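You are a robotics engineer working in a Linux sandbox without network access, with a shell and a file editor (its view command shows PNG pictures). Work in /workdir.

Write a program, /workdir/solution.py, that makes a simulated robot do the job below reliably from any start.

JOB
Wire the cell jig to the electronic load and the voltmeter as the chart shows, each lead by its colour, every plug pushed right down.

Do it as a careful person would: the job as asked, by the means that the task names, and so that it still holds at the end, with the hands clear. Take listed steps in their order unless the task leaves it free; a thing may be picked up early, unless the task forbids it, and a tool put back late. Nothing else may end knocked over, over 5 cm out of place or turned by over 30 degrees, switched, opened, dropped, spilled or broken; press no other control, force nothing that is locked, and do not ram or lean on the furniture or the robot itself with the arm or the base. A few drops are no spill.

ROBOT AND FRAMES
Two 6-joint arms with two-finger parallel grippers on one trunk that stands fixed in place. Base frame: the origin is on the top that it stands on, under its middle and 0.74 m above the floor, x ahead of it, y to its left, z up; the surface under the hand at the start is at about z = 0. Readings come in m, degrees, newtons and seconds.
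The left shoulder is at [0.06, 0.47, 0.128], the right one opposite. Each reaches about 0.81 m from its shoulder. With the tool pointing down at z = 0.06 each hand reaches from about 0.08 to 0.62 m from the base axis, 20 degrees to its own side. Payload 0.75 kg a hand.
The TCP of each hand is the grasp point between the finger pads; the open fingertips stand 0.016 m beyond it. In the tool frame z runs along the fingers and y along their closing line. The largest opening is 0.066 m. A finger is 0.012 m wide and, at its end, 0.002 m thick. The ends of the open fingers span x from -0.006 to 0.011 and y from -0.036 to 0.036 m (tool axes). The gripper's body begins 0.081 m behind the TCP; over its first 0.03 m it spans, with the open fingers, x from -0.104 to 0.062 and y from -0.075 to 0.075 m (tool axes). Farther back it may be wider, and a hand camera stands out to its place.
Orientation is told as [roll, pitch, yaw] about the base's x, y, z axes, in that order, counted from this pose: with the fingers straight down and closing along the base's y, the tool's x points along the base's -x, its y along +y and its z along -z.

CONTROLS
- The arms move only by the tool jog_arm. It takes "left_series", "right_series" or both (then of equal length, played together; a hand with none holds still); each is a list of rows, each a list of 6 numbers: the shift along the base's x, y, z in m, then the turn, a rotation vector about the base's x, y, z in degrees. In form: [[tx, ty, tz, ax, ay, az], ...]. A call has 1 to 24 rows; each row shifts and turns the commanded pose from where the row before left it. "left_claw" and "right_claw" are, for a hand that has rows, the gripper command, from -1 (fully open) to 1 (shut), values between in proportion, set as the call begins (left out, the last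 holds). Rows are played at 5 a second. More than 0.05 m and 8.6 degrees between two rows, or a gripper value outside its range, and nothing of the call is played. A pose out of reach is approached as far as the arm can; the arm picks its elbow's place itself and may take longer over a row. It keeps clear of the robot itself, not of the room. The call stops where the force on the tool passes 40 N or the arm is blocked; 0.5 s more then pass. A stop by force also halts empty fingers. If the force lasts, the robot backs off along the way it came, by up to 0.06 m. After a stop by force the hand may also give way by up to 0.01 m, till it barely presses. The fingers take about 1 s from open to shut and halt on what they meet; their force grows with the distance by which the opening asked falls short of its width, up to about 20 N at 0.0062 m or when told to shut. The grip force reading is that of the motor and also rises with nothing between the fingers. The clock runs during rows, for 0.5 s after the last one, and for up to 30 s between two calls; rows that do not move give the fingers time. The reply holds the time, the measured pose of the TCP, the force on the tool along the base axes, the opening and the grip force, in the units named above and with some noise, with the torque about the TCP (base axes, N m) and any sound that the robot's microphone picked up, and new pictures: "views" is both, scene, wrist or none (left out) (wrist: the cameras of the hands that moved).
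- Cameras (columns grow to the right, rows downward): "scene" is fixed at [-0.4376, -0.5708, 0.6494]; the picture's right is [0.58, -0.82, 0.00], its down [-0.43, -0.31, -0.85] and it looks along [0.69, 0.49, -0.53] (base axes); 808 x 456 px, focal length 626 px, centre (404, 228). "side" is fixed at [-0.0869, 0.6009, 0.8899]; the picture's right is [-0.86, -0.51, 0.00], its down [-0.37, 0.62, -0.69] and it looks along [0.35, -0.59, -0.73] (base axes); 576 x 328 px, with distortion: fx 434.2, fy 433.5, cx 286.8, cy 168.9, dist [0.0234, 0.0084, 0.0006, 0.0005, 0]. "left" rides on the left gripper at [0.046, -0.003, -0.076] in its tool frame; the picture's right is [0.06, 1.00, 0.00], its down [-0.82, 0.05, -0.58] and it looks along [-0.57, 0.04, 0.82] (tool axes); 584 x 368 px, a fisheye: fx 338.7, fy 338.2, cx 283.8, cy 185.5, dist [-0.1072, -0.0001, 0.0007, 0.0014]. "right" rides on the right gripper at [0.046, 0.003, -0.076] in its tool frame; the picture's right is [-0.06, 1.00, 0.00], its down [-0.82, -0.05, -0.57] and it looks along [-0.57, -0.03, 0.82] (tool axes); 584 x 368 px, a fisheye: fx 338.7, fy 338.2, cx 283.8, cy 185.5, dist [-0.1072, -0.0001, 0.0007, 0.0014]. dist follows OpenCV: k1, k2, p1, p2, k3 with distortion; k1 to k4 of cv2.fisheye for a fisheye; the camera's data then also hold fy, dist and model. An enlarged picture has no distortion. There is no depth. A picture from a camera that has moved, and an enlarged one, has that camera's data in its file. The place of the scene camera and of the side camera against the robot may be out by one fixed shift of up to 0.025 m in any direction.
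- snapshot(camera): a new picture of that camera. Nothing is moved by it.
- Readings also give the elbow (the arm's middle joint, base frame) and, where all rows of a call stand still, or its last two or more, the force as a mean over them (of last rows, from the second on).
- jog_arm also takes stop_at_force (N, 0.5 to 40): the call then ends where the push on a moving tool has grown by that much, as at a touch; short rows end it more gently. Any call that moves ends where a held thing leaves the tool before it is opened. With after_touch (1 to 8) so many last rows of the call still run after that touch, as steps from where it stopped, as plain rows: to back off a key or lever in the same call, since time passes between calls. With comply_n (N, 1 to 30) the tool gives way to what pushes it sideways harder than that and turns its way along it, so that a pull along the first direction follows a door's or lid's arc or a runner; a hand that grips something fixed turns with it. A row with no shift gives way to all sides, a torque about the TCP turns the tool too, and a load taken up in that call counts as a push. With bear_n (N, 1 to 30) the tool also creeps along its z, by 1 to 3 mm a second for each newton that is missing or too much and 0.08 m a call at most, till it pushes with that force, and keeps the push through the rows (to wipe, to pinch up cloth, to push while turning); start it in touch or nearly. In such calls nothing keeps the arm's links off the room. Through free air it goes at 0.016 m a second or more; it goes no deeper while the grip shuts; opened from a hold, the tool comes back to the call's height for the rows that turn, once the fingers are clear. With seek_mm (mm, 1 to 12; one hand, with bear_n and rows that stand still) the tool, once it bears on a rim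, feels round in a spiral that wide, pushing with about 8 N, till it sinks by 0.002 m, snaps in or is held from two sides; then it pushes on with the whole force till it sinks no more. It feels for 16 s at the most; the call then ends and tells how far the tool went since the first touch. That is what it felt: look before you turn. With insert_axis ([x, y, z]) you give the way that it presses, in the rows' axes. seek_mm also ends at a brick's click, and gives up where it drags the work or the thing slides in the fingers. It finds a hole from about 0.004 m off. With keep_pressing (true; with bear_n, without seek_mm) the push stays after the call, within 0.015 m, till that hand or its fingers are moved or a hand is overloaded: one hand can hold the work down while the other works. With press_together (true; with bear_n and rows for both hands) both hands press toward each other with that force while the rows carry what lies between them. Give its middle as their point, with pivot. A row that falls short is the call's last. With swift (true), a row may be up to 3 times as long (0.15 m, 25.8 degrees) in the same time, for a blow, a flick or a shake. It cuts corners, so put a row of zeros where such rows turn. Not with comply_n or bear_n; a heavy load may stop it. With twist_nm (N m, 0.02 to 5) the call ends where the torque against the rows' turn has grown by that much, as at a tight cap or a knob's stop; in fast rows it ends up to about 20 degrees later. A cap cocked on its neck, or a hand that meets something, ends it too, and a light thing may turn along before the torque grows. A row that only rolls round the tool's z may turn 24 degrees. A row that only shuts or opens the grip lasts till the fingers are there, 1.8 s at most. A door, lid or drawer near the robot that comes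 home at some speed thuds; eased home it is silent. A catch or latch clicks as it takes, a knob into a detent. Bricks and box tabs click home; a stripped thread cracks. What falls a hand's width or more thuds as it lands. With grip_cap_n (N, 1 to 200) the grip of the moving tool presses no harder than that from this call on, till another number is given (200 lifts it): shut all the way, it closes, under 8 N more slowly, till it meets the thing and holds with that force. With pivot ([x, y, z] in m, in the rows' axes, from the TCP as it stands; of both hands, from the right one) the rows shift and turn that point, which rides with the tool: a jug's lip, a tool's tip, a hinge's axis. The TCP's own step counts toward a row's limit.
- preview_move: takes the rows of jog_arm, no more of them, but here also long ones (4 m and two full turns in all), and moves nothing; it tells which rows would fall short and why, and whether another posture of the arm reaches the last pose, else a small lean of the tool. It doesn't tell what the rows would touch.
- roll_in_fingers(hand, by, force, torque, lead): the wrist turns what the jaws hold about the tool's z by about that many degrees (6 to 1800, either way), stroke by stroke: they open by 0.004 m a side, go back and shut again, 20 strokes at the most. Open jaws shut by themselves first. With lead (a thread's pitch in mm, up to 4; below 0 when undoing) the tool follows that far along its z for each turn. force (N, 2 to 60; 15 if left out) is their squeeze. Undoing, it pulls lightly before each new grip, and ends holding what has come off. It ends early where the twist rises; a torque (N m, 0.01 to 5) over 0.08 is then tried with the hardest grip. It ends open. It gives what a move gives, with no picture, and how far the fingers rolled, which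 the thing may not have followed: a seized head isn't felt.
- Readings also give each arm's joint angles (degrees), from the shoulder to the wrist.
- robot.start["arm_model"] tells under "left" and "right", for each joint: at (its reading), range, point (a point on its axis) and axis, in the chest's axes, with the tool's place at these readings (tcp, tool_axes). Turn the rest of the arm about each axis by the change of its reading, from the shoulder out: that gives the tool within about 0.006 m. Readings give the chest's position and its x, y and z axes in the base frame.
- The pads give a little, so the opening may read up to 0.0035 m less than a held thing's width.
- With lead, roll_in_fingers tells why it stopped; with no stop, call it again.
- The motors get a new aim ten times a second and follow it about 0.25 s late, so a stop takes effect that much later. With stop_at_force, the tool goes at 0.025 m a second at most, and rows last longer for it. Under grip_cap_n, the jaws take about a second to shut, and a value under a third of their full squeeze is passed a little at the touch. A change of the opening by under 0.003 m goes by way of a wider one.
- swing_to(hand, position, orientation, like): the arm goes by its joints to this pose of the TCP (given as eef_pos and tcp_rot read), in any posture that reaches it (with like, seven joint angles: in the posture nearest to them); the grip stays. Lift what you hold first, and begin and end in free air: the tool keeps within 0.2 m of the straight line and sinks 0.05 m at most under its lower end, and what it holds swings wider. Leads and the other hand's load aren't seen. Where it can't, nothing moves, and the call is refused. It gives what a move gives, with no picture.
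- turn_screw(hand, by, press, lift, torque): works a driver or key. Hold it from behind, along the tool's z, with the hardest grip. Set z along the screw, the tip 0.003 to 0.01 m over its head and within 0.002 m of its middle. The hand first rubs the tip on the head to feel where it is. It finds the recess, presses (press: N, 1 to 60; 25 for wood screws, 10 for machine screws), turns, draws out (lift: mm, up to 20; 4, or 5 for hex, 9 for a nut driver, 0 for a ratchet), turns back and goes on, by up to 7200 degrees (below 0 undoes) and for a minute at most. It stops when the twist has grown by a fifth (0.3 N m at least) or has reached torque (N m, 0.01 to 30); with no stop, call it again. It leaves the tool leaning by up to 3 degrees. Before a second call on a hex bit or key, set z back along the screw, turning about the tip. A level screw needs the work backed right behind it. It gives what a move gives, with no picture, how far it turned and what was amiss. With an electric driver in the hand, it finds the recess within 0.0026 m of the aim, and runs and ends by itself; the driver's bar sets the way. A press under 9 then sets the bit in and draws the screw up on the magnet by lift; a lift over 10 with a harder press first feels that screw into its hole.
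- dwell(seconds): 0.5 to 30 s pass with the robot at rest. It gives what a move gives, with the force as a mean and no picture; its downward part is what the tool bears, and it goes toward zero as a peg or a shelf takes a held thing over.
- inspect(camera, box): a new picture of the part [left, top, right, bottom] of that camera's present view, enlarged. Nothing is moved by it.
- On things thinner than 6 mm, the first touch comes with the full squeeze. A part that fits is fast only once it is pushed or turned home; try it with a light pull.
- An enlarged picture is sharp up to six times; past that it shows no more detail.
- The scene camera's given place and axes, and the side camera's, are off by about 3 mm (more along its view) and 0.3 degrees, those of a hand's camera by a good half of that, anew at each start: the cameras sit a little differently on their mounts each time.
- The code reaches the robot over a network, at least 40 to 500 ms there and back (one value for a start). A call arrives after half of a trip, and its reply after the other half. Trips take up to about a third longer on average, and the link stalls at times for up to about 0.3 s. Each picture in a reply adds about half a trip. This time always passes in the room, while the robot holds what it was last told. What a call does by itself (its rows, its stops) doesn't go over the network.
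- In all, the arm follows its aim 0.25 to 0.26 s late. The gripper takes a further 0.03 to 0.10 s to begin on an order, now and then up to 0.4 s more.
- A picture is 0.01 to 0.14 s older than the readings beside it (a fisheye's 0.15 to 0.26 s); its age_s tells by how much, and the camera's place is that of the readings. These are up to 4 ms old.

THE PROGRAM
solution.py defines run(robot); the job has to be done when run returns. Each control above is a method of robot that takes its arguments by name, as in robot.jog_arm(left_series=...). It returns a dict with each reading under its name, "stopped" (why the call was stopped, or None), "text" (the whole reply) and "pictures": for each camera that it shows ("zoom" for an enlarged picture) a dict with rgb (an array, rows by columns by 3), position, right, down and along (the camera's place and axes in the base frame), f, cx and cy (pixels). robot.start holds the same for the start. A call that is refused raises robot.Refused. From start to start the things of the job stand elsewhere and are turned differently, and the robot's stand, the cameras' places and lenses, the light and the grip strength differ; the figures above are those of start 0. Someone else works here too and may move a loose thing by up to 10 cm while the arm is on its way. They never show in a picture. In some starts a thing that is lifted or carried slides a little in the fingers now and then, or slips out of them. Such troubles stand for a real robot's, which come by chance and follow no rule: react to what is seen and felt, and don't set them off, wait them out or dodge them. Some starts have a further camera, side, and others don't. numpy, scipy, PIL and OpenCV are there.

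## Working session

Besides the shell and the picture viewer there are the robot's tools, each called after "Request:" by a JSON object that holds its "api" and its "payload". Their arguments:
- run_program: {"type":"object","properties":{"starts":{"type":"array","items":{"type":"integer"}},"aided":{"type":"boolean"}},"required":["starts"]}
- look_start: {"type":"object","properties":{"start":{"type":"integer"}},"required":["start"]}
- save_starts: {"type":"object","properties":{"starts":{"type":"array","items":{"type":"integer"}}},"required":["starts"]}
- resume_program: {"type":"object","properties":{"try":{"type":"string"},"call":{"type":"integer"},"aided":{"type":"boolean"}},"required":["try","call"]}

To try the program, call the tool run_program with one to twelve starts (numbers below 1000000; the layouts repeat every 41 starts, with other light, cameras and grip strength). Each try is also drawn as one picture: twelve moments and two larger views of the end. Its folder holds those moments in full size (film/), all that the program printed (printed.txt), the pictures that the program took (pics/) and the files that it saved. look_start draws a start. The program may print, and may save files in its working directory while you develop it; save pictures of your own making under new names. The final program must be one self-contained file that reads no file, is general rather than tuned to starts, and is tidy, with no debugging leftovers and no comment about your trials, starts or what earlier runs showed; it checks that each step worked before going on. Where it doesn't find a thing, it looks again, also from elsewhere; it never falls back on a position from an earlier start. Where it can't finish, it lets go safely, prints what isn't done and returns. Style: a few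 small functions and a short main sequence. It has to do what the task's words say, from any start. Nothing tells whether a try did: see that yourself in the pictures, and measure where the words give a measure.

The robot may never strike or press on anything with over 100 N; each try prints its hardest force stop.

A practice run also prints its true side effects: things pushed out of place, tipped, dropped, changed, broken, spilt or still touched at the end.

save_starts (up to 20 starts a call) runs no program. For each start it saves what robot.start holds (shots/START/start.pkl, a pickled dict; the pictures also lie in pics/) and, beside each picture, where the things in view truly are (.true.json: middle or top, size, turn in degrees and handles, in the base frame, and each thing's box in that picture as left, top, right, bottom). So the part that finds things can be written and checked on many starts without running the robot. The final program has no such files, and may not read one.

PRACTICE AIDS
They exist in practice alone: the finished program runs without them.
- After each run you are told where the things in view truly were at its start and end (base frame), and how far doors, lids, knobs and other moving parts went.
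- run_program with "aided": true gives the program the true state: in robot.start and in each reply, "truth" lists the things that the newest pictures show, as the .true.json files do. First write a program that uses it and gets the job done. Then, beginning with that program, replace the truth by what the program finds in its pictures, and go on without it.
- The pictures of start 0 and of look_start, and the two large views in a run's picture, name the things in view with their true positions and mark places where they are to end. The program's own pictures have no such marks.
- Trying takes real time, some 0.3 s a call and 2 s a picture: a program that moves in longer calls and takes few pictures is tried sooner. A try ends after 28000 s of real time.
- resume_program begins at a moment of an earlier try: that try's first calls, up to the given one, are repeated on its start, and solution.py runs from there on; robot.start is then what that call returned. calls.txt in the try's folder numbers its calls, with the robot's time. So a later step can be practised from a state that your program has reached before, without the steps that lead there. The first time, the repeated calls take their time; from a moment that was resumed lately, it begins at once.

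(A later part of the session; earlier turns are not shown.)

View /workdir/dev/out/s6155.png

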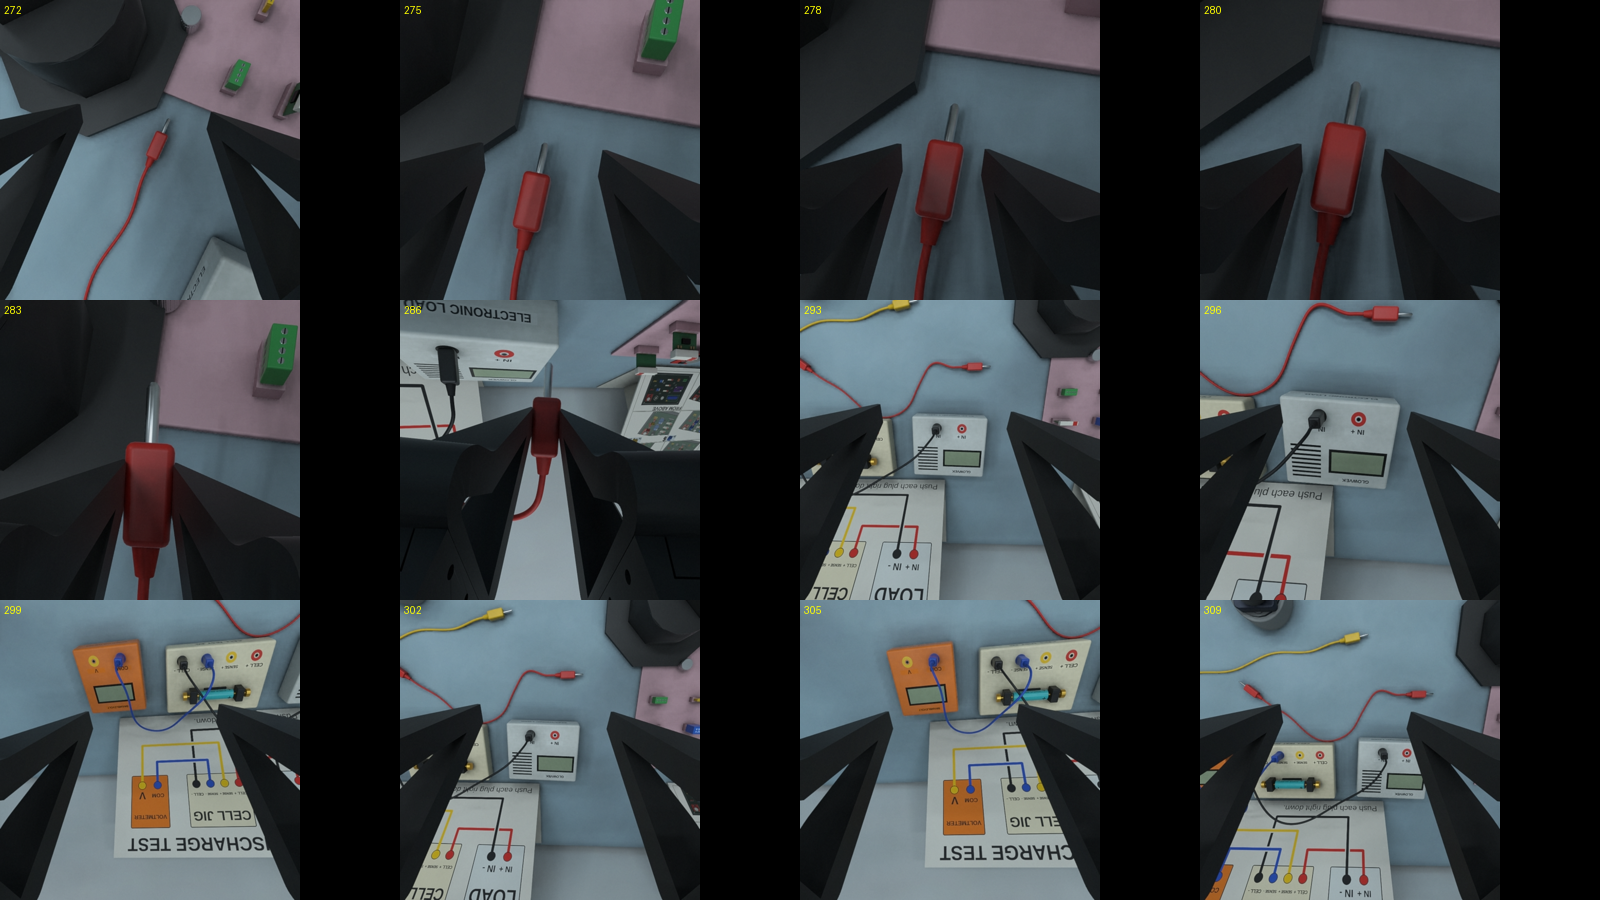

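```bash
cd /workdir && sed -n 1,330p solution.py
```

```text
"""Wire the cell jig to the electronic load and the voltmeter with four banana leads.

A lying plug is taken with the hand leaning back, so that a quarter turn stands it upright.
The hand camera then measures plug and socket ring together and steers the pin into the hole.
"""
import itertools
from collections import Counter
from contextlib import suppress
from dataclasses import dataclass
from typing import NamedTuple

import cv2
import numpy as np
from scipy import ndimage
from scipy.spatial.transform import Rotation

UP = np.array([0.0, 0.0, 1.0])
TOOL_DOWN = np.diag([-1.0, 1.0, -1.0])


# ---------------------------------------------------------------- geometry

def unit(v):
    return v / np.linalg.norm(v, axis=-1, keepdims=True)


def about(axis, degrees):
    """Rotation matrix about the x, y or z axis."""
    i, j = {"x": (1, 2), "y": (2, 0), "z": (0, 1)}[axis]
    c, s = np.cos(np.radians(degrees)), np.sin(np.radians(degrees))
    m = np.eye(3)
    m[i, i], m[i, j], m[j, i], m[j, j] = c, -s, s, c
    return m


def turn_between(a, b):
    """Rotation vector in degrees that takes the axes a to the axes b."""
    return Rotation.from_matrix(b @ a.T).as_rotvec(degrees=True)


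def swing(a, b):
    """The smallest rotation that takes the direction a to the direction b."""
    return Rotation.align_vectors([b], [a])[0].as_matrix()


def heading(v):
    return np.degrees(np.arctan2(v[1], v[0]))


def tool_axes(azimuth, pitch):
    """Fingers toward the azimuth, `pitch` degrees below level: 90 is down, more leans back."""
    return about("z", azimuth) @ about("y", pitch - 90) @ TOOL_DOWN


@dataclass
class Pose:
    p: np.ndarray
    R: np.ndarray

    def __matmul__(self, other):
        return Pose(self.p + self.R @ other.p, self.R @ other.R)

    def inverse(self):
        return Pose(-self.p @ self.R, self.R.T)

    def shifted(self, shift):
        return Pose(self.p + shift, self.R)

    def to_base(self, points):
        return self.p + np.asarray(points) @ self.R.T

    def to_local(self, points):
        return (np.asarray(points) - self.p) @ self.R


def level(place, azimuth=0):
    return Pose(np.array(place, float), about("z", azimuth))


class Block(NamedTuple):
    """A box with these half sizes, widened all round its z axis by `rounding`."""
    pose: Pose
    half: list
    rounding: float = 0

    def distance(self, points):
        beyond = np.abs(self.pose.to_local(points)) - self.half
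        across = signed_length(beyond[..., 0], beyond[..., 1]) - self.rounding
        return signed_length(across, beyond[..., 2])


def signed_length(a, b):
    """The distance from a corner whose two faces are a and b away; below 0 inside it."""
    return np.hypot(np.maximum(a, 0), np.maximum(b, 0)) + np.minimum(np.maximum(a, b), 0)


class Setback(Exception):
    """A step did not work out."""


# ---------------------------------------------------------------- arms

UPPER_ARM, UPPER_ARM_LEAN, FOREARM, HAND = 0.3059, 11.23, 0.3, 0.1997
LONGEST_SPAN = UPPER_ARM + FOREARM - 0.002
WRIST_TO_TOOL = about("y", 90)
JOINT_LIMITS = np.array([[-172, -100, 32, -172, 0, -173], [172, 68, 160, 172, 123, 173]])
JOINT_COMFORT = np.array([[12, 12, 22, 30, 40, 45], [12, 12, 12, 30, 10, 45]])  # degrees best kept from the limits
FULL_OPENING = 0.066
STIFFNESS = 2000  # N/m with which a slanting tool follows its aim


class Arm:
    """One arm: its readings, the pose it was last told (`aim`) and its moves."""

    def __init__(self, robot, name):
        self.robot, self.name = robot, name
        self.side = 1 if name == "left" else -1
        self.shoulder = np.add(robot.start["chest position"], robot.start["arm_model"][name]["point"][1])
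        self.foot = Block(level(self.shoulder * [1, 1, 0]), [0, 0, 0.083], 0.13)
        self.read(robot.start)
        self.aim, self.windup = self.pose, np.zeros(6)
        self.mount = View(robot.start["pictures"][name]).eye.inverse() @ self.pose

    def read(self, reply):
        turn = Rotation.from_euler("xyz", reply[self.name + "_tcp_rot"], degrees=True)
        self.pose = Pose(np.array(reply[self.name + "_eef_pos"]), turn.as_matrix() @ TOOL_DOWN)
        self.joints = np.delete(reply[self.name + "_joint angles"], 2)
        self.joints[[0, 3, 5]] *= -self.side
        self.width = reply[self.name + "_width"]
        self.force = np.array(reply[self.name + "_force"])
        self.heard = str(reply.get("heard", ""))

    def elbow_at(self, q):
        return self.shoulder + about("z", q[0]) @ about("y", q[1] + UPPER_ARM_LEAN) @ UP * UPPER_ARM

    def pose_at(self, q):
        forearm = about("z", q[0]) @ about("y", q[1] + q[2] - 90)
        axes = forearm @ about("x", q[3]) @ about("y", q[4]) @ about("x", q[5]) @ WRIST_TO_TOOL
        return Pose(self.elbow_at(q) + FOREARM * forearm[:, 0] + HAND * axes[:, 2], axes)

    def to_wrist(self, pose):
        return pose.p - HAND * pose.R[:, 2] - self.shoulder

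    def drawn_in(self, pose):
        """The nearest pose that leaves the elbow bent: a straight arm locks."""
        wrist = self.to_wrist(pose)
        return pose.shifted(min(0, LONGEST_SPAN - np.linalg.norm(wrist)) * unit(wrist))

    def angles(self, pose):
        """Joint angles for a pose of the TCP, whether within the joints' ranges or not."""
        wrist = self.to_wrist(pose)
        span = np.linalg.norm(wrist)
        rise = np.degrees(np.arcsin(wrist[2] / span))
        upper, fore = (np.degrees(np.arccos(np.clip((span ** 2 + a ** 2 - b ** 2) / (2 * span * a), -1, 1)))
                       for a, b in ((UPPER_ARM, FOREARM), (FOREARM, UPPER_ARM)))
        waist, shoulder = heading(wrist), 90 - rise - upper - UPPER_ARM_LEAN
        rest = (about("z", waist) @ about("y", fore - rise)).T @ pose.R @ WRIST_TO_TOOL.T
        hand = (np.arctan2(rest[1, 0], -rest[2, 0]), np.arccos(np.clip(rest[0, 0], -1, 1)),
                np.arctan2(rest[0, 1], rest[0, 2]))
        return np.r_[waist, shoulder, fore - rise + 90 - shoulder, np.degrees(hand)]

    def margins(self, pose):
        """Degrees left to the joints' limits; with any below 0 the pose is out of reach."""
        return (self.angles(pose) - JOINT_LIMITS) * [[1], [-1]]

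    def stiction(self):
        """Degrees by which friction lets each joint trail its aim; the shoulder's grow with the reach."""
        reach = np.linalg.norm((self.pose.to_base(-0.15 * UP) - self.shoulder)[:2])
        return np.array([0.06, 0.15 + 1.3 * reach, 0.25, 0, 0, 0])

    def stiffness(self):
        """N/m with which a tool that points down follows its aim: most near the shoulder."""
        return max(STIFFNESS, 300 / np.sum((self.pose.p - self.shoulder)[:2] ** 2))

    def call(self, control, **arguments):
        try:
            reply = control(**arguments)
        except self.robot.Refused as refusal:
            raise Setback(f"the {self.name} arm refused a move") from refusal
        self.read(reply)
        return reply

    def play(self, poses, opening=None):
        """Lead the aim through the poses. After a stop, or a row that falls short, the aim is where the tool is."""
        claw = {} if opening is None else {self.name + "_claw": 1 - 2 * opening / FULL_OPENING}
        for first in range(0, len(poses), 24):
            legs = list(itertools.pairwise([self.aim, *map(self.drawn_in, poses[first:first + 24])]))
            rows = [np.r_[b.p - a.p, turn_between(a.R, b.R)].tolist() for a, b in legs]
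            reply = self.call(self.robot.jog_arm, **{self.name + "_series": rows}, **claw)
            for a, b in legs:
                self.windup = (self.windup + self.angles(b) - self.angles(a)).clip(-self.stiction(), self.stiction())
                self.aim = b
            if reply["stopped"] or "short" in reply["text"]:
                missed, self.aim = np.linalg.norm(poses[-1].p - self.pose.p), self.pose
                if reply["stopped"] or missed > 0.022:
                    raise Setback(f"the {self.name} arm did not get where it was sent")
                return

    def line(self, start, goal, step):
        """Poses along a straight line. A wide turn goes the way that the joints can follow."""
        turn = turn_between(start.R, goal.R)
        q0, q1 = self.angles(start), self.angles(goal)
        for count in itertools.count(1 + int(np.linalg.norm(goal.p - start.p) / step)):
            poses = [Pose(start.p + t * (goal.p - start.p),
                          self.pose_at(q0 + t * (q1 - q0)).R if np.linalg.norm(turn) > 25 or abs(q1 - q0).max() > 150
                          else Rotation.from_rotvec(t * turn, degrees=True).as_matrix() @ start.R)
                     for t in np.arange(1, count + 1) / count]
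            if all(np.linalg.norm(turn_between(a.R, b.R)) < 8.4 for a, b in zip([start] + poses, poses)):
                return poses

    def move(self, *goals, step=0.04, opening=None):
        legs = zip((self.aim,) + goals, goals)
        self.play([pose for a, b in legs for pose in self.line(a, b, step)] + [goals[-1]], opening)

    def steer(self, goal, step=0.015, opening=None):
        """A short, exact move: it allows for the present sag and for the friction of joints that turn back."""
        if np.linalg.norm(self.to_wrist(goal)) > LONGEST_SPAN + 0.02:
            raise Setback(f"the {self.name} arm does not reach so far")
        aim = Pose(goal.p + self.aim.p - self.pose.p, goal.R @ self.pose.R.T @ self.aim.R)
        windup = self.stiction() * np.tanh((self.angles(goal) - self.angles(self.pose)) / 0.1)
        if self.margins(aim).min() > -5:
            aim = self.pose_at(self.angles(aim) + windup - self.windup)
        self.move(aim, step=step, opening=opening)

    def unwind(self):
        """Where the wrist has flipped over, swing it back to the posture that the plans assume."""
        q = self.angles(self.pose)
        if abs(q - self.joints).max() > 90:
            q[[0, 3, 5]] *= -self.side
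            orientation = Rotation.from_matrix(self.pose.R @ TOOL_DOWN).as_euler("xyz", degrees=True)
            with suppress(Setback):
                self.call(self.robot.swing_to, hand=self.name, position=self.pose.p.tolist(),
                          orientation=orientation.tolist(), like=np.insert(q, 2, 0).tolist())
                self.aim = self.pose

    def grip(self, opening):
        self.play([self.aim], opening)

    def seek(self, direction, force):
        """Bear down in that direction, feel round for a hole and push into it."""
        self.call(self.robot.jog_arm, **{self.name + "_series": [[0] * 6] * 2},
                  bear_n=force, seek_mm=5, insert_axis=direction.tolist())
        self.aim, self.windup = self.pose, np.zeros(6)

    def look(self, box):
        """An enlarged picture from the hand camera. The arm creeps at rest, so its pose is taken anew."""
        view = View(self.robot.inspect(camera=self.name, box=list(box))["pictures"]["zoom"])
        self.pose = view.eye @ self.mount
        return view


# ---------------------------------------------------------------- sight

# Plug frame: origin in the middle of the body, x toward the pin, z up when it lies on the bench.
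BODY, ROUNDING = np.array([0.030, 0.0139, 0.0139]), 0.0024
TIP, TIP_RADIUS, PIN_RADIUS = 0.032, 0.0016, 0.002
BOOT_END, BOOT_RADII = 0.0253, (0.0045, 0.003)
GRAZING = 0.3  # a face seen at a smaller sine than this mirrors its surroundings
RING_RADIUS = 0.0096


class View:
    """A picture without distortion, and the pose of the camera that took it."""

    def __init__(self, picture):
        self.rgb = picture["rgb"].astype(np.float32)
        self.f, self.centre = picture["f"], np.array([picture["cx"], picture["cy"]]) - 0.5
        axes = Rotation.from_matrix(np.transpose([picture[k] for k in ("right", "down", "along")]))
        self.eye = Pose(np.array(picture["position"]), axes.as_matrix())

    def pixel(self, points):
        local = self.eye.to_local(points)
        return local[..., :2] / np.maximum(local[..., 2:], 1e-3) * self.f + self.centre

    def holds(self, pixels):
        return np.all((pixels > 2) & (pixels < np.array(self.rgb.shape[1::-1]) - 3), axis=-1)

    def onto(self, point, height):
        """Where the line of sight through the point meets that height."""
        ray = point - self.eye.p
        return self.eye.p + ray * (height - self.eye.p[2]) / ray[2]

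    def sample(self, pixels):
        columns, rows = np.moveaxis(pixels.astype(np.float32), -1, 0)
        return cv2.remap(self.rgb, columns, rows, cv2.INTER_CUBIC, borderMode=cv2.BORDER_REPLICATE).clip(0)


def tone(rgb, colour):
    """Grows with the likeness to a lead's colour; its differences hardly depend on the light."""
    r, g, b = np.moveaxis(np.log(rgb + 8), -1, 0)
    if colour == "red":
        return r - g - 0.5 * np.maximum(g - b, 0)
    if colour == "yellow":
        return g - b - 2 * np.maximum(r - g - 0.2, 0)
    if colour == "blue":
        return b - (r + g) / 2
    return 0.6 * np.min([r, g, b], axis=0) - 1.6 * np.max([r, g, b], axis=0)


def has_colour(view, points, colour):
    """Whether the points are of that colour outright: by contrast alone, blue and black pass for each other."""
    rgb = view.sample(view.pixel(points)[None])
    hues = {hue: np.percentile(tone(rgb, hue), 70) for hue in ("red", "yellow", "blue")}
    return hues[colour] > 0.2 if colour in hues else max(hues.values()) < 0.35


def circle(radius, count):
    angles = np.linspace(0, 2 * np.pi, count, endpoint=False)
    return radius * np.c_[np.cos(angles), np.sin(angles), np.zeros(count)]


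class RingShape:
    """The coloured ring round a socket.

    A shape has its colour at the points `inside`, of which `hidden` may be covered, and not at those `outside`.
    """
    name = "ring"
    inside, outside = circle(0.007, 12), circle(0.0135, 12)
    headings, heights, attitudes = [0], (0, 0.012, -0.012, 0.024, -0.024), [np.eye(3)]
    slack, gloom, hidden = (20, 20, 20, 4, 4, 1), 0, 3

    @staticmethod
    def outline(eye):
        """Points of the outline as seen from the eye, their outward normals, and which are bare metal."""
        points = circle(RING_RADIUS, 90)
        return points, unit(np.cross(np.cross(UP, points), eye - points)), np.zeros(90, bool)


class PlugShape:
    """A banana plug: pin, rounded body and tapered boot."""
```

```bash
cd /workdir && sed -n 330,760p solution.py
```

```text
    """A banana plug: pin, rounded body and tapered boot."""
    name = "plug"
    inside = np.array([(x, y, 0) for x in (-11, -4, 4, 11) for y in (-4, 4)]
                      + [(x, 0, 0) for x in (-18, -20, -22, -24)]) / 1000
    outside = np.array([(x, side * y, 0) for x, y in ((-25, 9), (-11, 12), (0, 12), (11, 12), (20, 3), (23, 2))
                        for side in (-1, 1)]) / 1000
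    headings, heights = range(0, 360, 10), [0]
    attitudes = [np.eye(3), about("x", 30), about("x", -30), about("y", 22), about("y", 45)]
    slack, gloom, hidden = (20, 20, 20, 5, 5, 30), 0, 0

    @staticmethod
    def body_outline(eye):
        corners = np.array(list(itertools.product((-1, 1), repeat=3))) * (BODY / 2 - ROUNDING)
        facing = eye * (np.abs(eye) - BODY / 2 > GRAZING * np.linalg.norm(eye))
        seen = (corners - facing) @ swing(UP, -facing)
        starts = corners[cv2.convexHull((seen[:, :2] / seen[:, 2:]).astype(np.float32), returnPoints=False)[:, 0]]
        ends = np.roll(starts, -1, axis=0)
        normals = unit(np.cross(starts - eye, ends - eye))
        normals *= np.sign(normals @ eye)[:, None]
        for a, b, normal, following in zip(starts, ends, normals, np.roll(normals, -1, axis=0)):
            for t in middles(np.linalg.norm(np.cross(b - a, unit(eye))) ** 0.5 * 110):
                yield a + t * (b - a) + ROUNDING * normal, normal
            for t in middles(3 * np.linalg.norm(following - normal)):
                between = unit(normal + t * (following - normal))
                yield b + ROUNDING * between, between

    @classmethod
    def outline(cls, eye):
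        axis, near = np.array([1.0, 0, 0]), unit(eye * [0, 1, 1])
        side = np.cross(axis, near)
        marks = [(point, normal, False) for point, normal in cls.body_outline(eye)
                 if abs(point @ side) > 1.1 * (PIN_RADIUS if normal[0] > 0 else BOOT_RADII[0])]
        for out in (-side, side):
            a, b = out * BOOT_RADII[0] - axis * BODY[0] / 2, out * BOOT_RADII[1] - axis * BOOT_END
            normal = unit(np.cross(a - eye, b - eye))
            marks += [(a + t * (b - a), normal * np.sign(normal @ out), False) for t in np.linspace(0.3, 0.85, 5)]
            for angle in (0.9, 1.0, 1.1):
                rim = BOOT_RADII[1] * (np.sin(angle) * out + np.cos(angle) * np.sign(eye[0] + BOOT_END) * near)
                marks.append((rim - axis * BOOT_END, unit(np.cross(side, eye - rim + axis * BOOT_END)), False))
            marks += [(axis * x + out * PIN_RADIUS, out, True) for x in np.linspace(0.021, 0.029, 5)]
        ball = axis * (TIP - TIP_RADIUS)
        for angle in np.linspace(-0.8, 0.8, 9):
            normal = np.cos(angle) * unit(np.cross(side, ball - eye)) + np.sin(angle) * side
            marks.append((ball + TIP_RADIUS * normal, normal, True))
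        return map(np.array, zip(*marks))


class HeldShape(PlugShape):
    """A plug in the hand: an edge against something dark is likely a finger's."""
    gloom = 0.4


def middles(count):
    """The middles of so many equal parts of 0..1."""
    return (np.arange(int(count)) + 0.5) / max(int(count), 1)


def match(view, shape, colour, plane, span):
    """Poses in a plane, up to `span` from its origin, where the picture has the shape's colour pattern."""
    cell = 0.0015
    steps = np.arange(-span - 0.03, span + 0.03, cell)
    grid = plane.to_base(np.stack(np.meshgrid(steps, steps, [0], indexing="ij"), axis=-1)[:, :, 0])
    pixels = view.pixel(grid)
    tones = cv2.GaussianBlur(tone(view.sample(pixels), colour), (0, 0), 0.6)
    usable = view.holds(pixels) & (np.linalg.norm(grid - plane.p, axis=-1) < span)
    relief = cv2.morphologyEx(tones, cv2.MORPH_TOPHAT, np.ones((17, 17), np.uint8))
    cells = np.argwhere(usable & (cv2.blur(relief, (9, 9)) > 0.1))
    scores = np.zeros(tones.shape + (len(shape.headings),))
    for k, angle in enumerate(shape.headings):
        inside, outside = (
            np.sort(ndimage.map_coordinates(tones, (cells[:, None] + points[:, :2] / cell).T, order=1), axis=0)
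            for points in (shape.inside @ about("z", -angle), shape.outside @ about("z", -angle)))
        scores[cells[:, 0], cells[:, 1], k] = inside[shape.hidden:][:4].mean(axis=0) - outside[-4:].mean(axis=0)
    best, turns = scores.max(axis=2), np.take(shape.headings, scores.argmax(axis=2))
    peaks = np.argwhere((best > 0.12) & (best == ndimage.maximum_filter(best, 17)))
    return [(Pose(grid[i, j], plane.R @ about("z", turns[i, j])), best[i, j]) for i, j in peaks]


def edge_offsets(view, points, normals, metal, colour, reach, gloom):
    """How far outside each outline point the picture has edges (three each, 1 m for none); and pixels per metre."""
    pixels, across = view.pixel(points), (normals @ view.eye.R)[:, :2]
    scale = view.f / (view.eye.to_local(points)[:, 2] * np.linalg.norm(across, axis=1))
    across = unit(across)[:, None]
    half = int(2 * np.clip(reach * np.median(scale), 2.5, 60))
    steps = np.arange(-half - 6, half + 7) / 2
    line = pixels[:, None] + steps[:, None] * across
    profile = np.mean([view.sample(line + k * across[..., ::-1] * [-1, 1]) for k in (-1, 0, 1)], axis=0)
    tones, steps = tone(profile, colour), steps[6:-6]
    drop = np.where(metal[:, None], 0.4, tones[:, :-12] - tones[:, 12:]).clip(0, 0.4)
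    slope = np.linalg.norm(ndimage.gaussian_filter1d(profile, 2, axis=1, order=1), axis=2)
    before, here, after = slope[:, 5:-7], slope[:, 6:-6], slope[:, 7:-5]
    edge = (here >= before) & (here > after) & (drop > 0.15) & (here > 0.6 + 1.4 * metal[:, None])
    score = edge * here * drop / (profile.mean(axis=2)[:, 6:-6] + 20) * view.holds(pixels)[:, None]
    i, j = np.arange(len(points))[:, None], np.argsort(-score, axis=1)[:, :3]
    offsets = steps[j] + 0.25 * (before - after)[i, j] / np.minimum((before - 2 * here + after)[i, j], -1e-6)
    score, behind = score[i, j], profile[i, j + 12].max(axis=2)
    found = (score > 0.25 * score[:, :1]) & (behind > gloom * (np.percentile(behind[:, 0], 80) + 30))
    return np.where(found, offsets / scale[:, None], 1), np.median(scale)


def fit(view, shape, colour, guess, slack):
    """Lay the shape's outline on the picture's edges; gives its pose and the share of it that agrees.

    `slack` is how far it may shift along its axes (mm) and turn about them (degrees).
    Each round lets many scattered steps settle on their nearest edges and takes the best.
    """
    pose, spread = guess, np.r_[np.divide(slack[:3], 1000), np.radians(slack[3:])]
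    prior, scatter = np.diag(spread ** -2), np.random.default_rng(0).normal(size=(40, 6))
    for reach in np.minimum([5, 3, 1.5, 0.7, 0.3], max(slack[:2])) / 1000:
        points, normals, metal = shape.outline(pose.to_local(view.eye.p))
        offsets, scale = edge_offsets(view, pose.to_base(points), normals @ pose.R.T, metal, colour, reach, shape.gloom)
        noise, slopes = max(reach / 6, 0.5 / scale, 0.00008), np.c_[normals, np.cross(points, normals)]
        back = np.r_[pose.to_local(guess.p), np.radians(turn_between(pose.R, guess.R)) @ pose.R]
        steps = scatter @ np.linalg.inv(np.linalg.cholesky(slopes.T @ slopes / len(points) / (reach / 4) ** 2 + prior))
        for width in noise * np.array([3, 2, 1.5, 1.5, 1.5]):
            moved = steps @ slopes.T
            gaps = offsets - moved[..., None]
            gaps = np.take_along_axis(gaps, np.abs(gaps).argmin(axis=2, keepdims=True), axis=2)
            weighted = (slopes * (width / 2 / (width ** 2 + gaps ** 2)) ** 2).swapaxes(1, 2)
            pull = weighted @ (moved[..., None] + gaps) + prior @ back[:, None]
            steps = np.linalg.solve(weighted @ slopes + prior, pull)[..., 0]
        agreement = np.mean(1 / (1 + (gaps / noise) ** 2), axis=(1, 2))
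        best = np.argmax(agreement - 0.01 * np.sum(((steps - back) / spread) ** 2, axis=1))
        pose = pose @ Pose(steps[best, :3], Rotation.from_rotvec(steps[best, 3:]).as_matrix())
    return pose, agreement[best]


def best_fit(view, shape, colour, guesses, slack):
    """The best fit from any of the guesses. In its rarer attitudes the shape has to fit clearly better."""
    best, bar = (guesses[0], 0), 0
    for (rarity, attitude), guess in itertools.product(enumerate(shape.attitudes), guesses):
        if bar < 0.75 - 0.03 * rarity:
            pose, agreement = fit(view, shape, colour, Pose(guess.p, guess.R @ attitude), slack)
            if agreement - 0.025 * rarity > bar and has_colour(view, pose.to_base(shape.inside), colour):
                best, bar = (pose, agreement), agreement - 0.025 * rarity
    return best


def sightings(view, shape, colour, plane, span):
    """All that may be things of that shape and colour near a plane, as (pose, agreement)."""
    for guess, contrast in match(view, shape, colour, plane, span):
        if contrast > 0.25:
            yield best_fit(view, shape, colour, [guess], shape.slack)


def track(view, shape, colour, last, span, least, slack=None):
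    """The present pose of a thing that was at `last`, give or take `span`."""
    guesses = [last]
    for height in (height for height in shape.heights if abs(height) < span):
        matches = match(view, shape, colour, last.shifted(height * UP), np.sqrt(span ** 2 - height ** 2))
        guesses += [guess for guess, _ in sorted(matches, key=lambda item: -item[1])[:4]]
    guesses += [last.shifted(view.eye.R @ step) for step in circle(0.007, 8 if span else 0)]
    pose, agreement = best_fit(view, shape, colour, guesses, slack or shape.slack)
    if agreement < least:
        raise Setback(f"lost sight of the {colour} {shape.name}")
    return pose


def trace_cable(view, colour, start):
    """Poses along a cable, as far as it shows but for short gaps. It is followed from the start against its x axis."""
    bends = np.arange(-39, 40, 3)
    strips = np.array([[(-x, y, 0) for x in np.linspace(0.003, 0.03, 10)] for y in (-0.001, 0.001, -0.006, 0.006)])
    strips = np.array([strips.reshape(-1, 3) @ about("z", bend).T for bend in bends])
    course, seen = [start], 1
    while len(course) < min(45, seen + 5) and view.holds(view.pixel(course[-1].p)):
        tones = tone(view.sample(view.pixel(course[-1].to_base(strips))), colour).reshape(len(bends), 4, -1)
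        contrast = (tones[:, :2].mean(axis=1) - tones[:, 2:].max(axis=1)).clip(0)
        best = np.argmax((np.sqrt(contrast).mean(axis=1) + 0.01) * np.cos(np.radians(bends)))
        shown = np.sum(contrast[best] > 0.12)
        course.append(course[-1] @ level([0, 0, 0], bends[best] * (shown > 1)) @ level([-0.008, 0, 0]))
        if shown > 5:
            seen = len(course)
    return course[1:seen]


def is_crossed(view, colour, cable):
    """Whether something lies across a traced cable: its colour fails somewhere along the way."""
    band = np.array([[(x, y, 0) for y in np.linspace(-0.009, 0.009, 19)] for x in (0.006, 0.004, 0.002, 0)])
    tones = tone(view.sample(view.pixel(np.concatenate([pose.to_base(band) for pose in cable]))), colour)
    amounts = (tones[:, 4:-4] - np.median(tones[:, [0, -1]])).clip(0).sum(axis=1)
    return np.any(amounts[:-12] < 0.35 * np.median(amounts))


# ---------------------------------------------------------------- the bench

# The chart joins the two sockets that are ringed in the same colour.
COLOURS = ("black", "blue", "red", "yellow")
# Name, height, width, distance between the sockets, and their colours from left to right.
BOXES = (("load", 0.046, 0.15, 0.05, ("red", "black")),
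         ("jig", 0.034, 0.19, 0.044, ("red", "yellow", "blue", "black")),
         ("voltmeter", 0.04, 0.12, 0.05, ("blue", "yellow")))
BOX_DEPTH, FRONT_TO_SOCKETS = 0.128, 0.024
LYING = BODY[2] / 2
WIDE, NEAR, HELD = (100, 0, 468, 368), (150, 0, 420, 270), (160, 0, 400, 240)  # parts of a hand camera's view


@dataclass(eq=False)
class Box:
    """Its pose is that of the middle of its row of sockets."""
    name: str
    height: float
    width: float
    spacing: float
    colours: tuple
    pose: Pose = None
    doubtful: bool = False  # it may have been moved since it was measured

    @property
    def block(self):
        foot = self.pose @ level([BOX_DEPTH / 2 - FRONT_TO_SOCKETS, 0, -self.height])
        return Block(foot, [BOX_DEPTH / 2, self.width / 2, self.height])


@dataclass(eq=False)
class Socket:
    box: Box
    colour: str
    plugged: bool = False
    home: bool = False
    jams: int = 0

    @property
    def offset(self):
        index = self.box.colours.index(self.colour)
        return np.array([0, ((len(self.box.colours) - 1) / 2 - index) * self.box.spacing, 0])

    @property
    def place(self):
        return self.box.pose.to_base(self.offset)

    def __str__(self):
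        return f"the {self.colour} socket of the {self.box.name}"


@dataclass
class LooseEnd(Pose):
    """A lying plug, with poses along its cable and how clearly it was seen."""
    cable: list
    clarity: float


class Bench:
    """The arms, and what is known of the things they work on."""

    def __init__(self, robot):
        self.arms = [Arm(robot, "left"), Arm(robot, "right")]
        self.boxes = [Box(*entry) for entry in BOXES]
        self.jig = self.boxes[1]
        self.sockets = [Socket(box, colour) for box in self.boxes for colour in box.colours]
        self.loose = {colour: [] for colour in COLOURS}
        self.fumbles = []  # arm and style of the grips that have failed in a row
        self.misses = Counter()  # ways to a socket by which an insertion has failed

    def free(self, colour):
        return [socket for socket in self.sockets if socket.colour == colour and not socket.plugged]

    def is_partner(self, socket, place):
        """Whether a ring at that place is not this socket's, but that of the other one of its colour."""
        return any(np.linalg.norm((other.place - place)[:2]) < 0.065 for other in self.sockets
                   if other.colour == socket.colour and other is not socket and other.box.pose)

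    def anchors(self, colour):
        return [socket.place for socket in self.sockets if socket.colour == colour and socket.plugged]

    def obstacles(self):
        """The robot's trunk and shoulders, the boxes, the chart and the plugs that stand in sockets."""
        blocks = [Block(level([0, 0, 0]), [0, 0, 0.13], 0.05),
                  Block(Pose(0.125 * UP, about("y", -18)), [0, 0, 0.5], 0.03)]
        for arm in self.arms:
            blocks += [arm.foot, Block(arm.foot.pose, [0, 0, 0.18], 0.07)]
        blocks += [box.block for box in self.boxes]
        blocks += [Block(self.jig.pose @ level([0.24, 0, 0]), [0.1, 1, 0.24])]
        return blocks + [Block(level(socket.place), [0, 0, 0.056], 0.009) for socket in self.sockets if socket.plugged]


def above(arm, pose, height=0.0):
    """The pose raised by that height. Where the arm cannot lean back so far up there, it leans less."""
    options = [Pose(pose.p + height * UP, pose.R @ about("y", -less)) for less in range(0, 41, 4)]
    return next((option for option in options if arm.margins(option).min() > 3),
                max(options, key=lambda option: arm.margins(option).min()))


def lookout(arm, x, y):
    """A pose from which the hand camera has a wide view of the bench round that place."""
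    place = [np.clip(x + 0.03, 0.1, 0.3), arm.side * np.clip(arm.side * y, 0.08, 0.33), 0.34]
    return above(arm, Pose(np.array(place), tool_axes(0, 106)))


def rise(arm, height=0.17):
    if arm.aim.p[2] < height - 0.01:
        arm.move(above(arm, arm.aim, height - arm.aim.p[2]))


def park(arm):
    """Rise clear of the leads and go to the arm's own side."""
    home = lookout(arm, 0.17, arm.side)
    if np.linalg.norm(arm.aim.p - home.p) > 0.02:
        rise(arm)
        arm.move(home)


def bring(bench, arm, *goals, opening=None):
    """Send one arm somewhere, with the other one out of its way."""
    for other in bench.arms:
        if other is not arm:
            park(other)
    arm.move(*goals, opening=opening)


def overviews(bench, likely):
    """Pictures of the bench from above, from all over. Places on the list `likely`, which may grow, come first."""
    others = [(x, y) for x in (0.17, 0.27, 0.07) for y in (0.16, -0.16, -0.04, 0.04, 0.3, -0.3)]
    while others:
        x, y = (likely or others).pop(0)[:2]
        arm = bench.arms[int(y < 0)]
        rise(arm)
        bring(bench, arm, lookout(arm, x, y), opening=FULL_OPENING)
        arm.unwind()
        yield arm.look(WIDE)


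def locate_boxes(bench, view, boxes):
    """Place the boxes by the pattern of their free rings, or a known box by one ring; gives those placed."""
    plane = level([0.35, view.eye.p[1], 0.04])
    rings = {colour: [ring.p for ring, agreement in sightings(view, RingShape, colour, plane, 0.22)
                      if agreement > 0.8 and abs(ring.p[2] - plane.p[2]) < 0.05] for colour in COLOURS}
    placed = []
    for box in boxes:
        seen = [(socket, view.onto(place, box.height)) for socket in bench.sockets
                if socket.box is box and not socket.plugged for place in rings[socket.colour]]
        pairs = [((left.offset - right.offset)[1], heading(a - b) - 90, left, a)
                 for (left, a), (right, b) in itertools.combinations(seen, 2) if left is not right
                 and abs(np.linalg.norm(a - b) / (left.offset - right.offset)[1] - 1) < 0.15
                 and abs(heading(a - b) - 90) < 35]
        if pairs:
            _, turn, socket, place = max(pairs, key=lambda pair: pair[0])
            box.pose = level(place, turn) @ level(-socket.offset)
            placed.append(box)
        elif box.pose and (shifts := [place - socket.place for socket, place in seen
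                                      if not bench.is_partner(socket, place)
                                      and np.linalg.norm(place - socket.place) < 0.14]):
            box.pose = box.pose.shifted(min(shifts, key=np.linalg.norm))
            placed.append(box)
    return placed


def find_boxes(bench, boxes):
    """Find the boxes from above, then measure each from nearby."""
    missing = list(boxes)
    for view in overviews(bench, [box.pose.p - [0.1, 0, 0] for box in boxes if box.pose]):
        placed = locate_boxes(bench, view, missing)
        missing = [box for box in missing if box not in placed]
        if not missing:
            break
    else:
        raise Setback(f"the {missing[0].name} is nowhere to be seen")
    for box in reversed(boxes):
        arm = bench.arms[int(box.pose.p[1] < 0)]
        bring(bench, arm, above(arm, Pose(box.pose.p - [0.05, 0, 0], tool_axes(0, 95)), 0.15))
        locate_boxes(bench, arm.look(WIDE), [box])


def check_boxes(bench):
    """Measure anew the boxes whose places are in doubt and that still have a free ring to go by."""
    boxes = []
    for socket in bench.sockets:
        if socket.box.doubtful and not socket.plugged:
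            socket.box.doubtful = False
            boxes.append(socket.box)
    if boxes:
        find_boxes(bench, boxes)


def drift(bench, view, place):
    """How far off the boxes appear in this picture, going by a free ring near the place."""
    for socket in sorted(bench.sockets, key=lambda socket: np.linalg.norm(socket.place - place)):
        if not socket.plugged and np.linalg.norm(socket.place - place) < 0.12:
            with suppress(Setback):
                return track(view, RingShape, socket.colour, level(socket.place), 0.05, least=0.7).p - socket.place
    return np.zeros(3)


def loose_ends(bench, view, colour):
    """The plugs of one colour that show in an overview and are not in a socket.

    Other parts resemble a plug, so what is seen on a box, or without a cable, has to be much clearer.
    """
    for plug, agreement in sightings(view, PlugShape, colour, level([0.22, view.eye.p[1], LYING]), 0.3):
        seated = any(np.linalg.norm(view.onto(plug.p, socket.place[2] + 0.015) - socket.place) < 0.035
                     for socket in bench.sockets if socket.plugged and socket.colour == colour)
        support = max(box.height * (box.block.distance(view.onto(plug.p, box.height)) < 0.001) for box in bench.boxes)
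        plug = level(view.onto(plug.p, support + LYING), heading(plug.R[:, 0]))
        cable = trace_cable(view, colour, plug @ level([-BOOT_END, 0, 0]))
        clarity = agreement - 0.19 * (support > 0 or len(cable) < 4)
        if not seated and clarity > 0.46:
            yield LooseEnd(plug.p, plug.R, cable or [plug @ level([-0.035, 0, 0])], clarity)


def distinct(ends):
    """One of each group of sightings that lie close together, the clearest first."""
    ends = sorted(ends, key=lambda end: -end.clarity)
    return [end for i, end in enumerate(ends) if all(np.linalg.norm(end.p - other.p) > 0.07 for other in ends[:i])]


def find_plugs(bench, colour):
    """Look for the loose plugs of one lead, longer where they are unclear, and note the others that come into view."""
    seen, likely = {each: [] for each in COLOURS}, [plug.p for plug in bench.loose[colour]]
    for count, view in enumerate(overviews(bench, likely)):
        before = len(seen[colour])
        for each in filter(bench.free, COLOURS):
            seen[each] = distinct([*seen[each], *loose_ends(bench, view, each)])
        if sum(end.clarity > 0.58 - 0.02 * count for end in seen[colour]) >= len(bench.free(colour)):
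            break
        if before < len(seen[colour]) < len(bench.free(colour)) and not likely:
            likely.append(seen[colour][0].to_base([-0.42, 0, 0]))
    for each, plugs in seen.items():
        unseen = [old for old in bench.loose[each] if all(np.linalg.norm(old.p - new.p) > 0.12 for new in plugs)]
        bench.loose[each] = (plugs + (unseen if each != colour else []))[:len(bench.free(each))]
    return sorted(bench.loose[colour], key=lambda plug: -plug.p[1])


# ---------------------------------------------------------------- planning

FINGERTIP = 0.016
# Balls (x, y, z, radius in the tool frame) that cover the nearly shut fingers, and the rest of the hand.
FINGER_BALLS = [(0, side * y, z, radius) for side in (-1, 1) for y, z, radius in
                ((0.016, 0.01, 0.005), (0.021, -0.015, 0.009), (0.026, -0.04, 0.013), (0.03, -0.065, 0.017))]
HAND_BALLS = ([(0, y, -0.096, 0.02) for y in np.linspace(-0.057, 0.057, 5)]
              + [(0.046, 0, -0.088, 0.018), (-0.05, 0, -0.11, 0.025), (-0.082, 0, -0.112, 0.03),
                 (0, 0, -0.14, 0.04), (0, 0, -0.2, 0.04)])
BALLS = np.array(FINGER_BALLS + HAND_BALLS)
```

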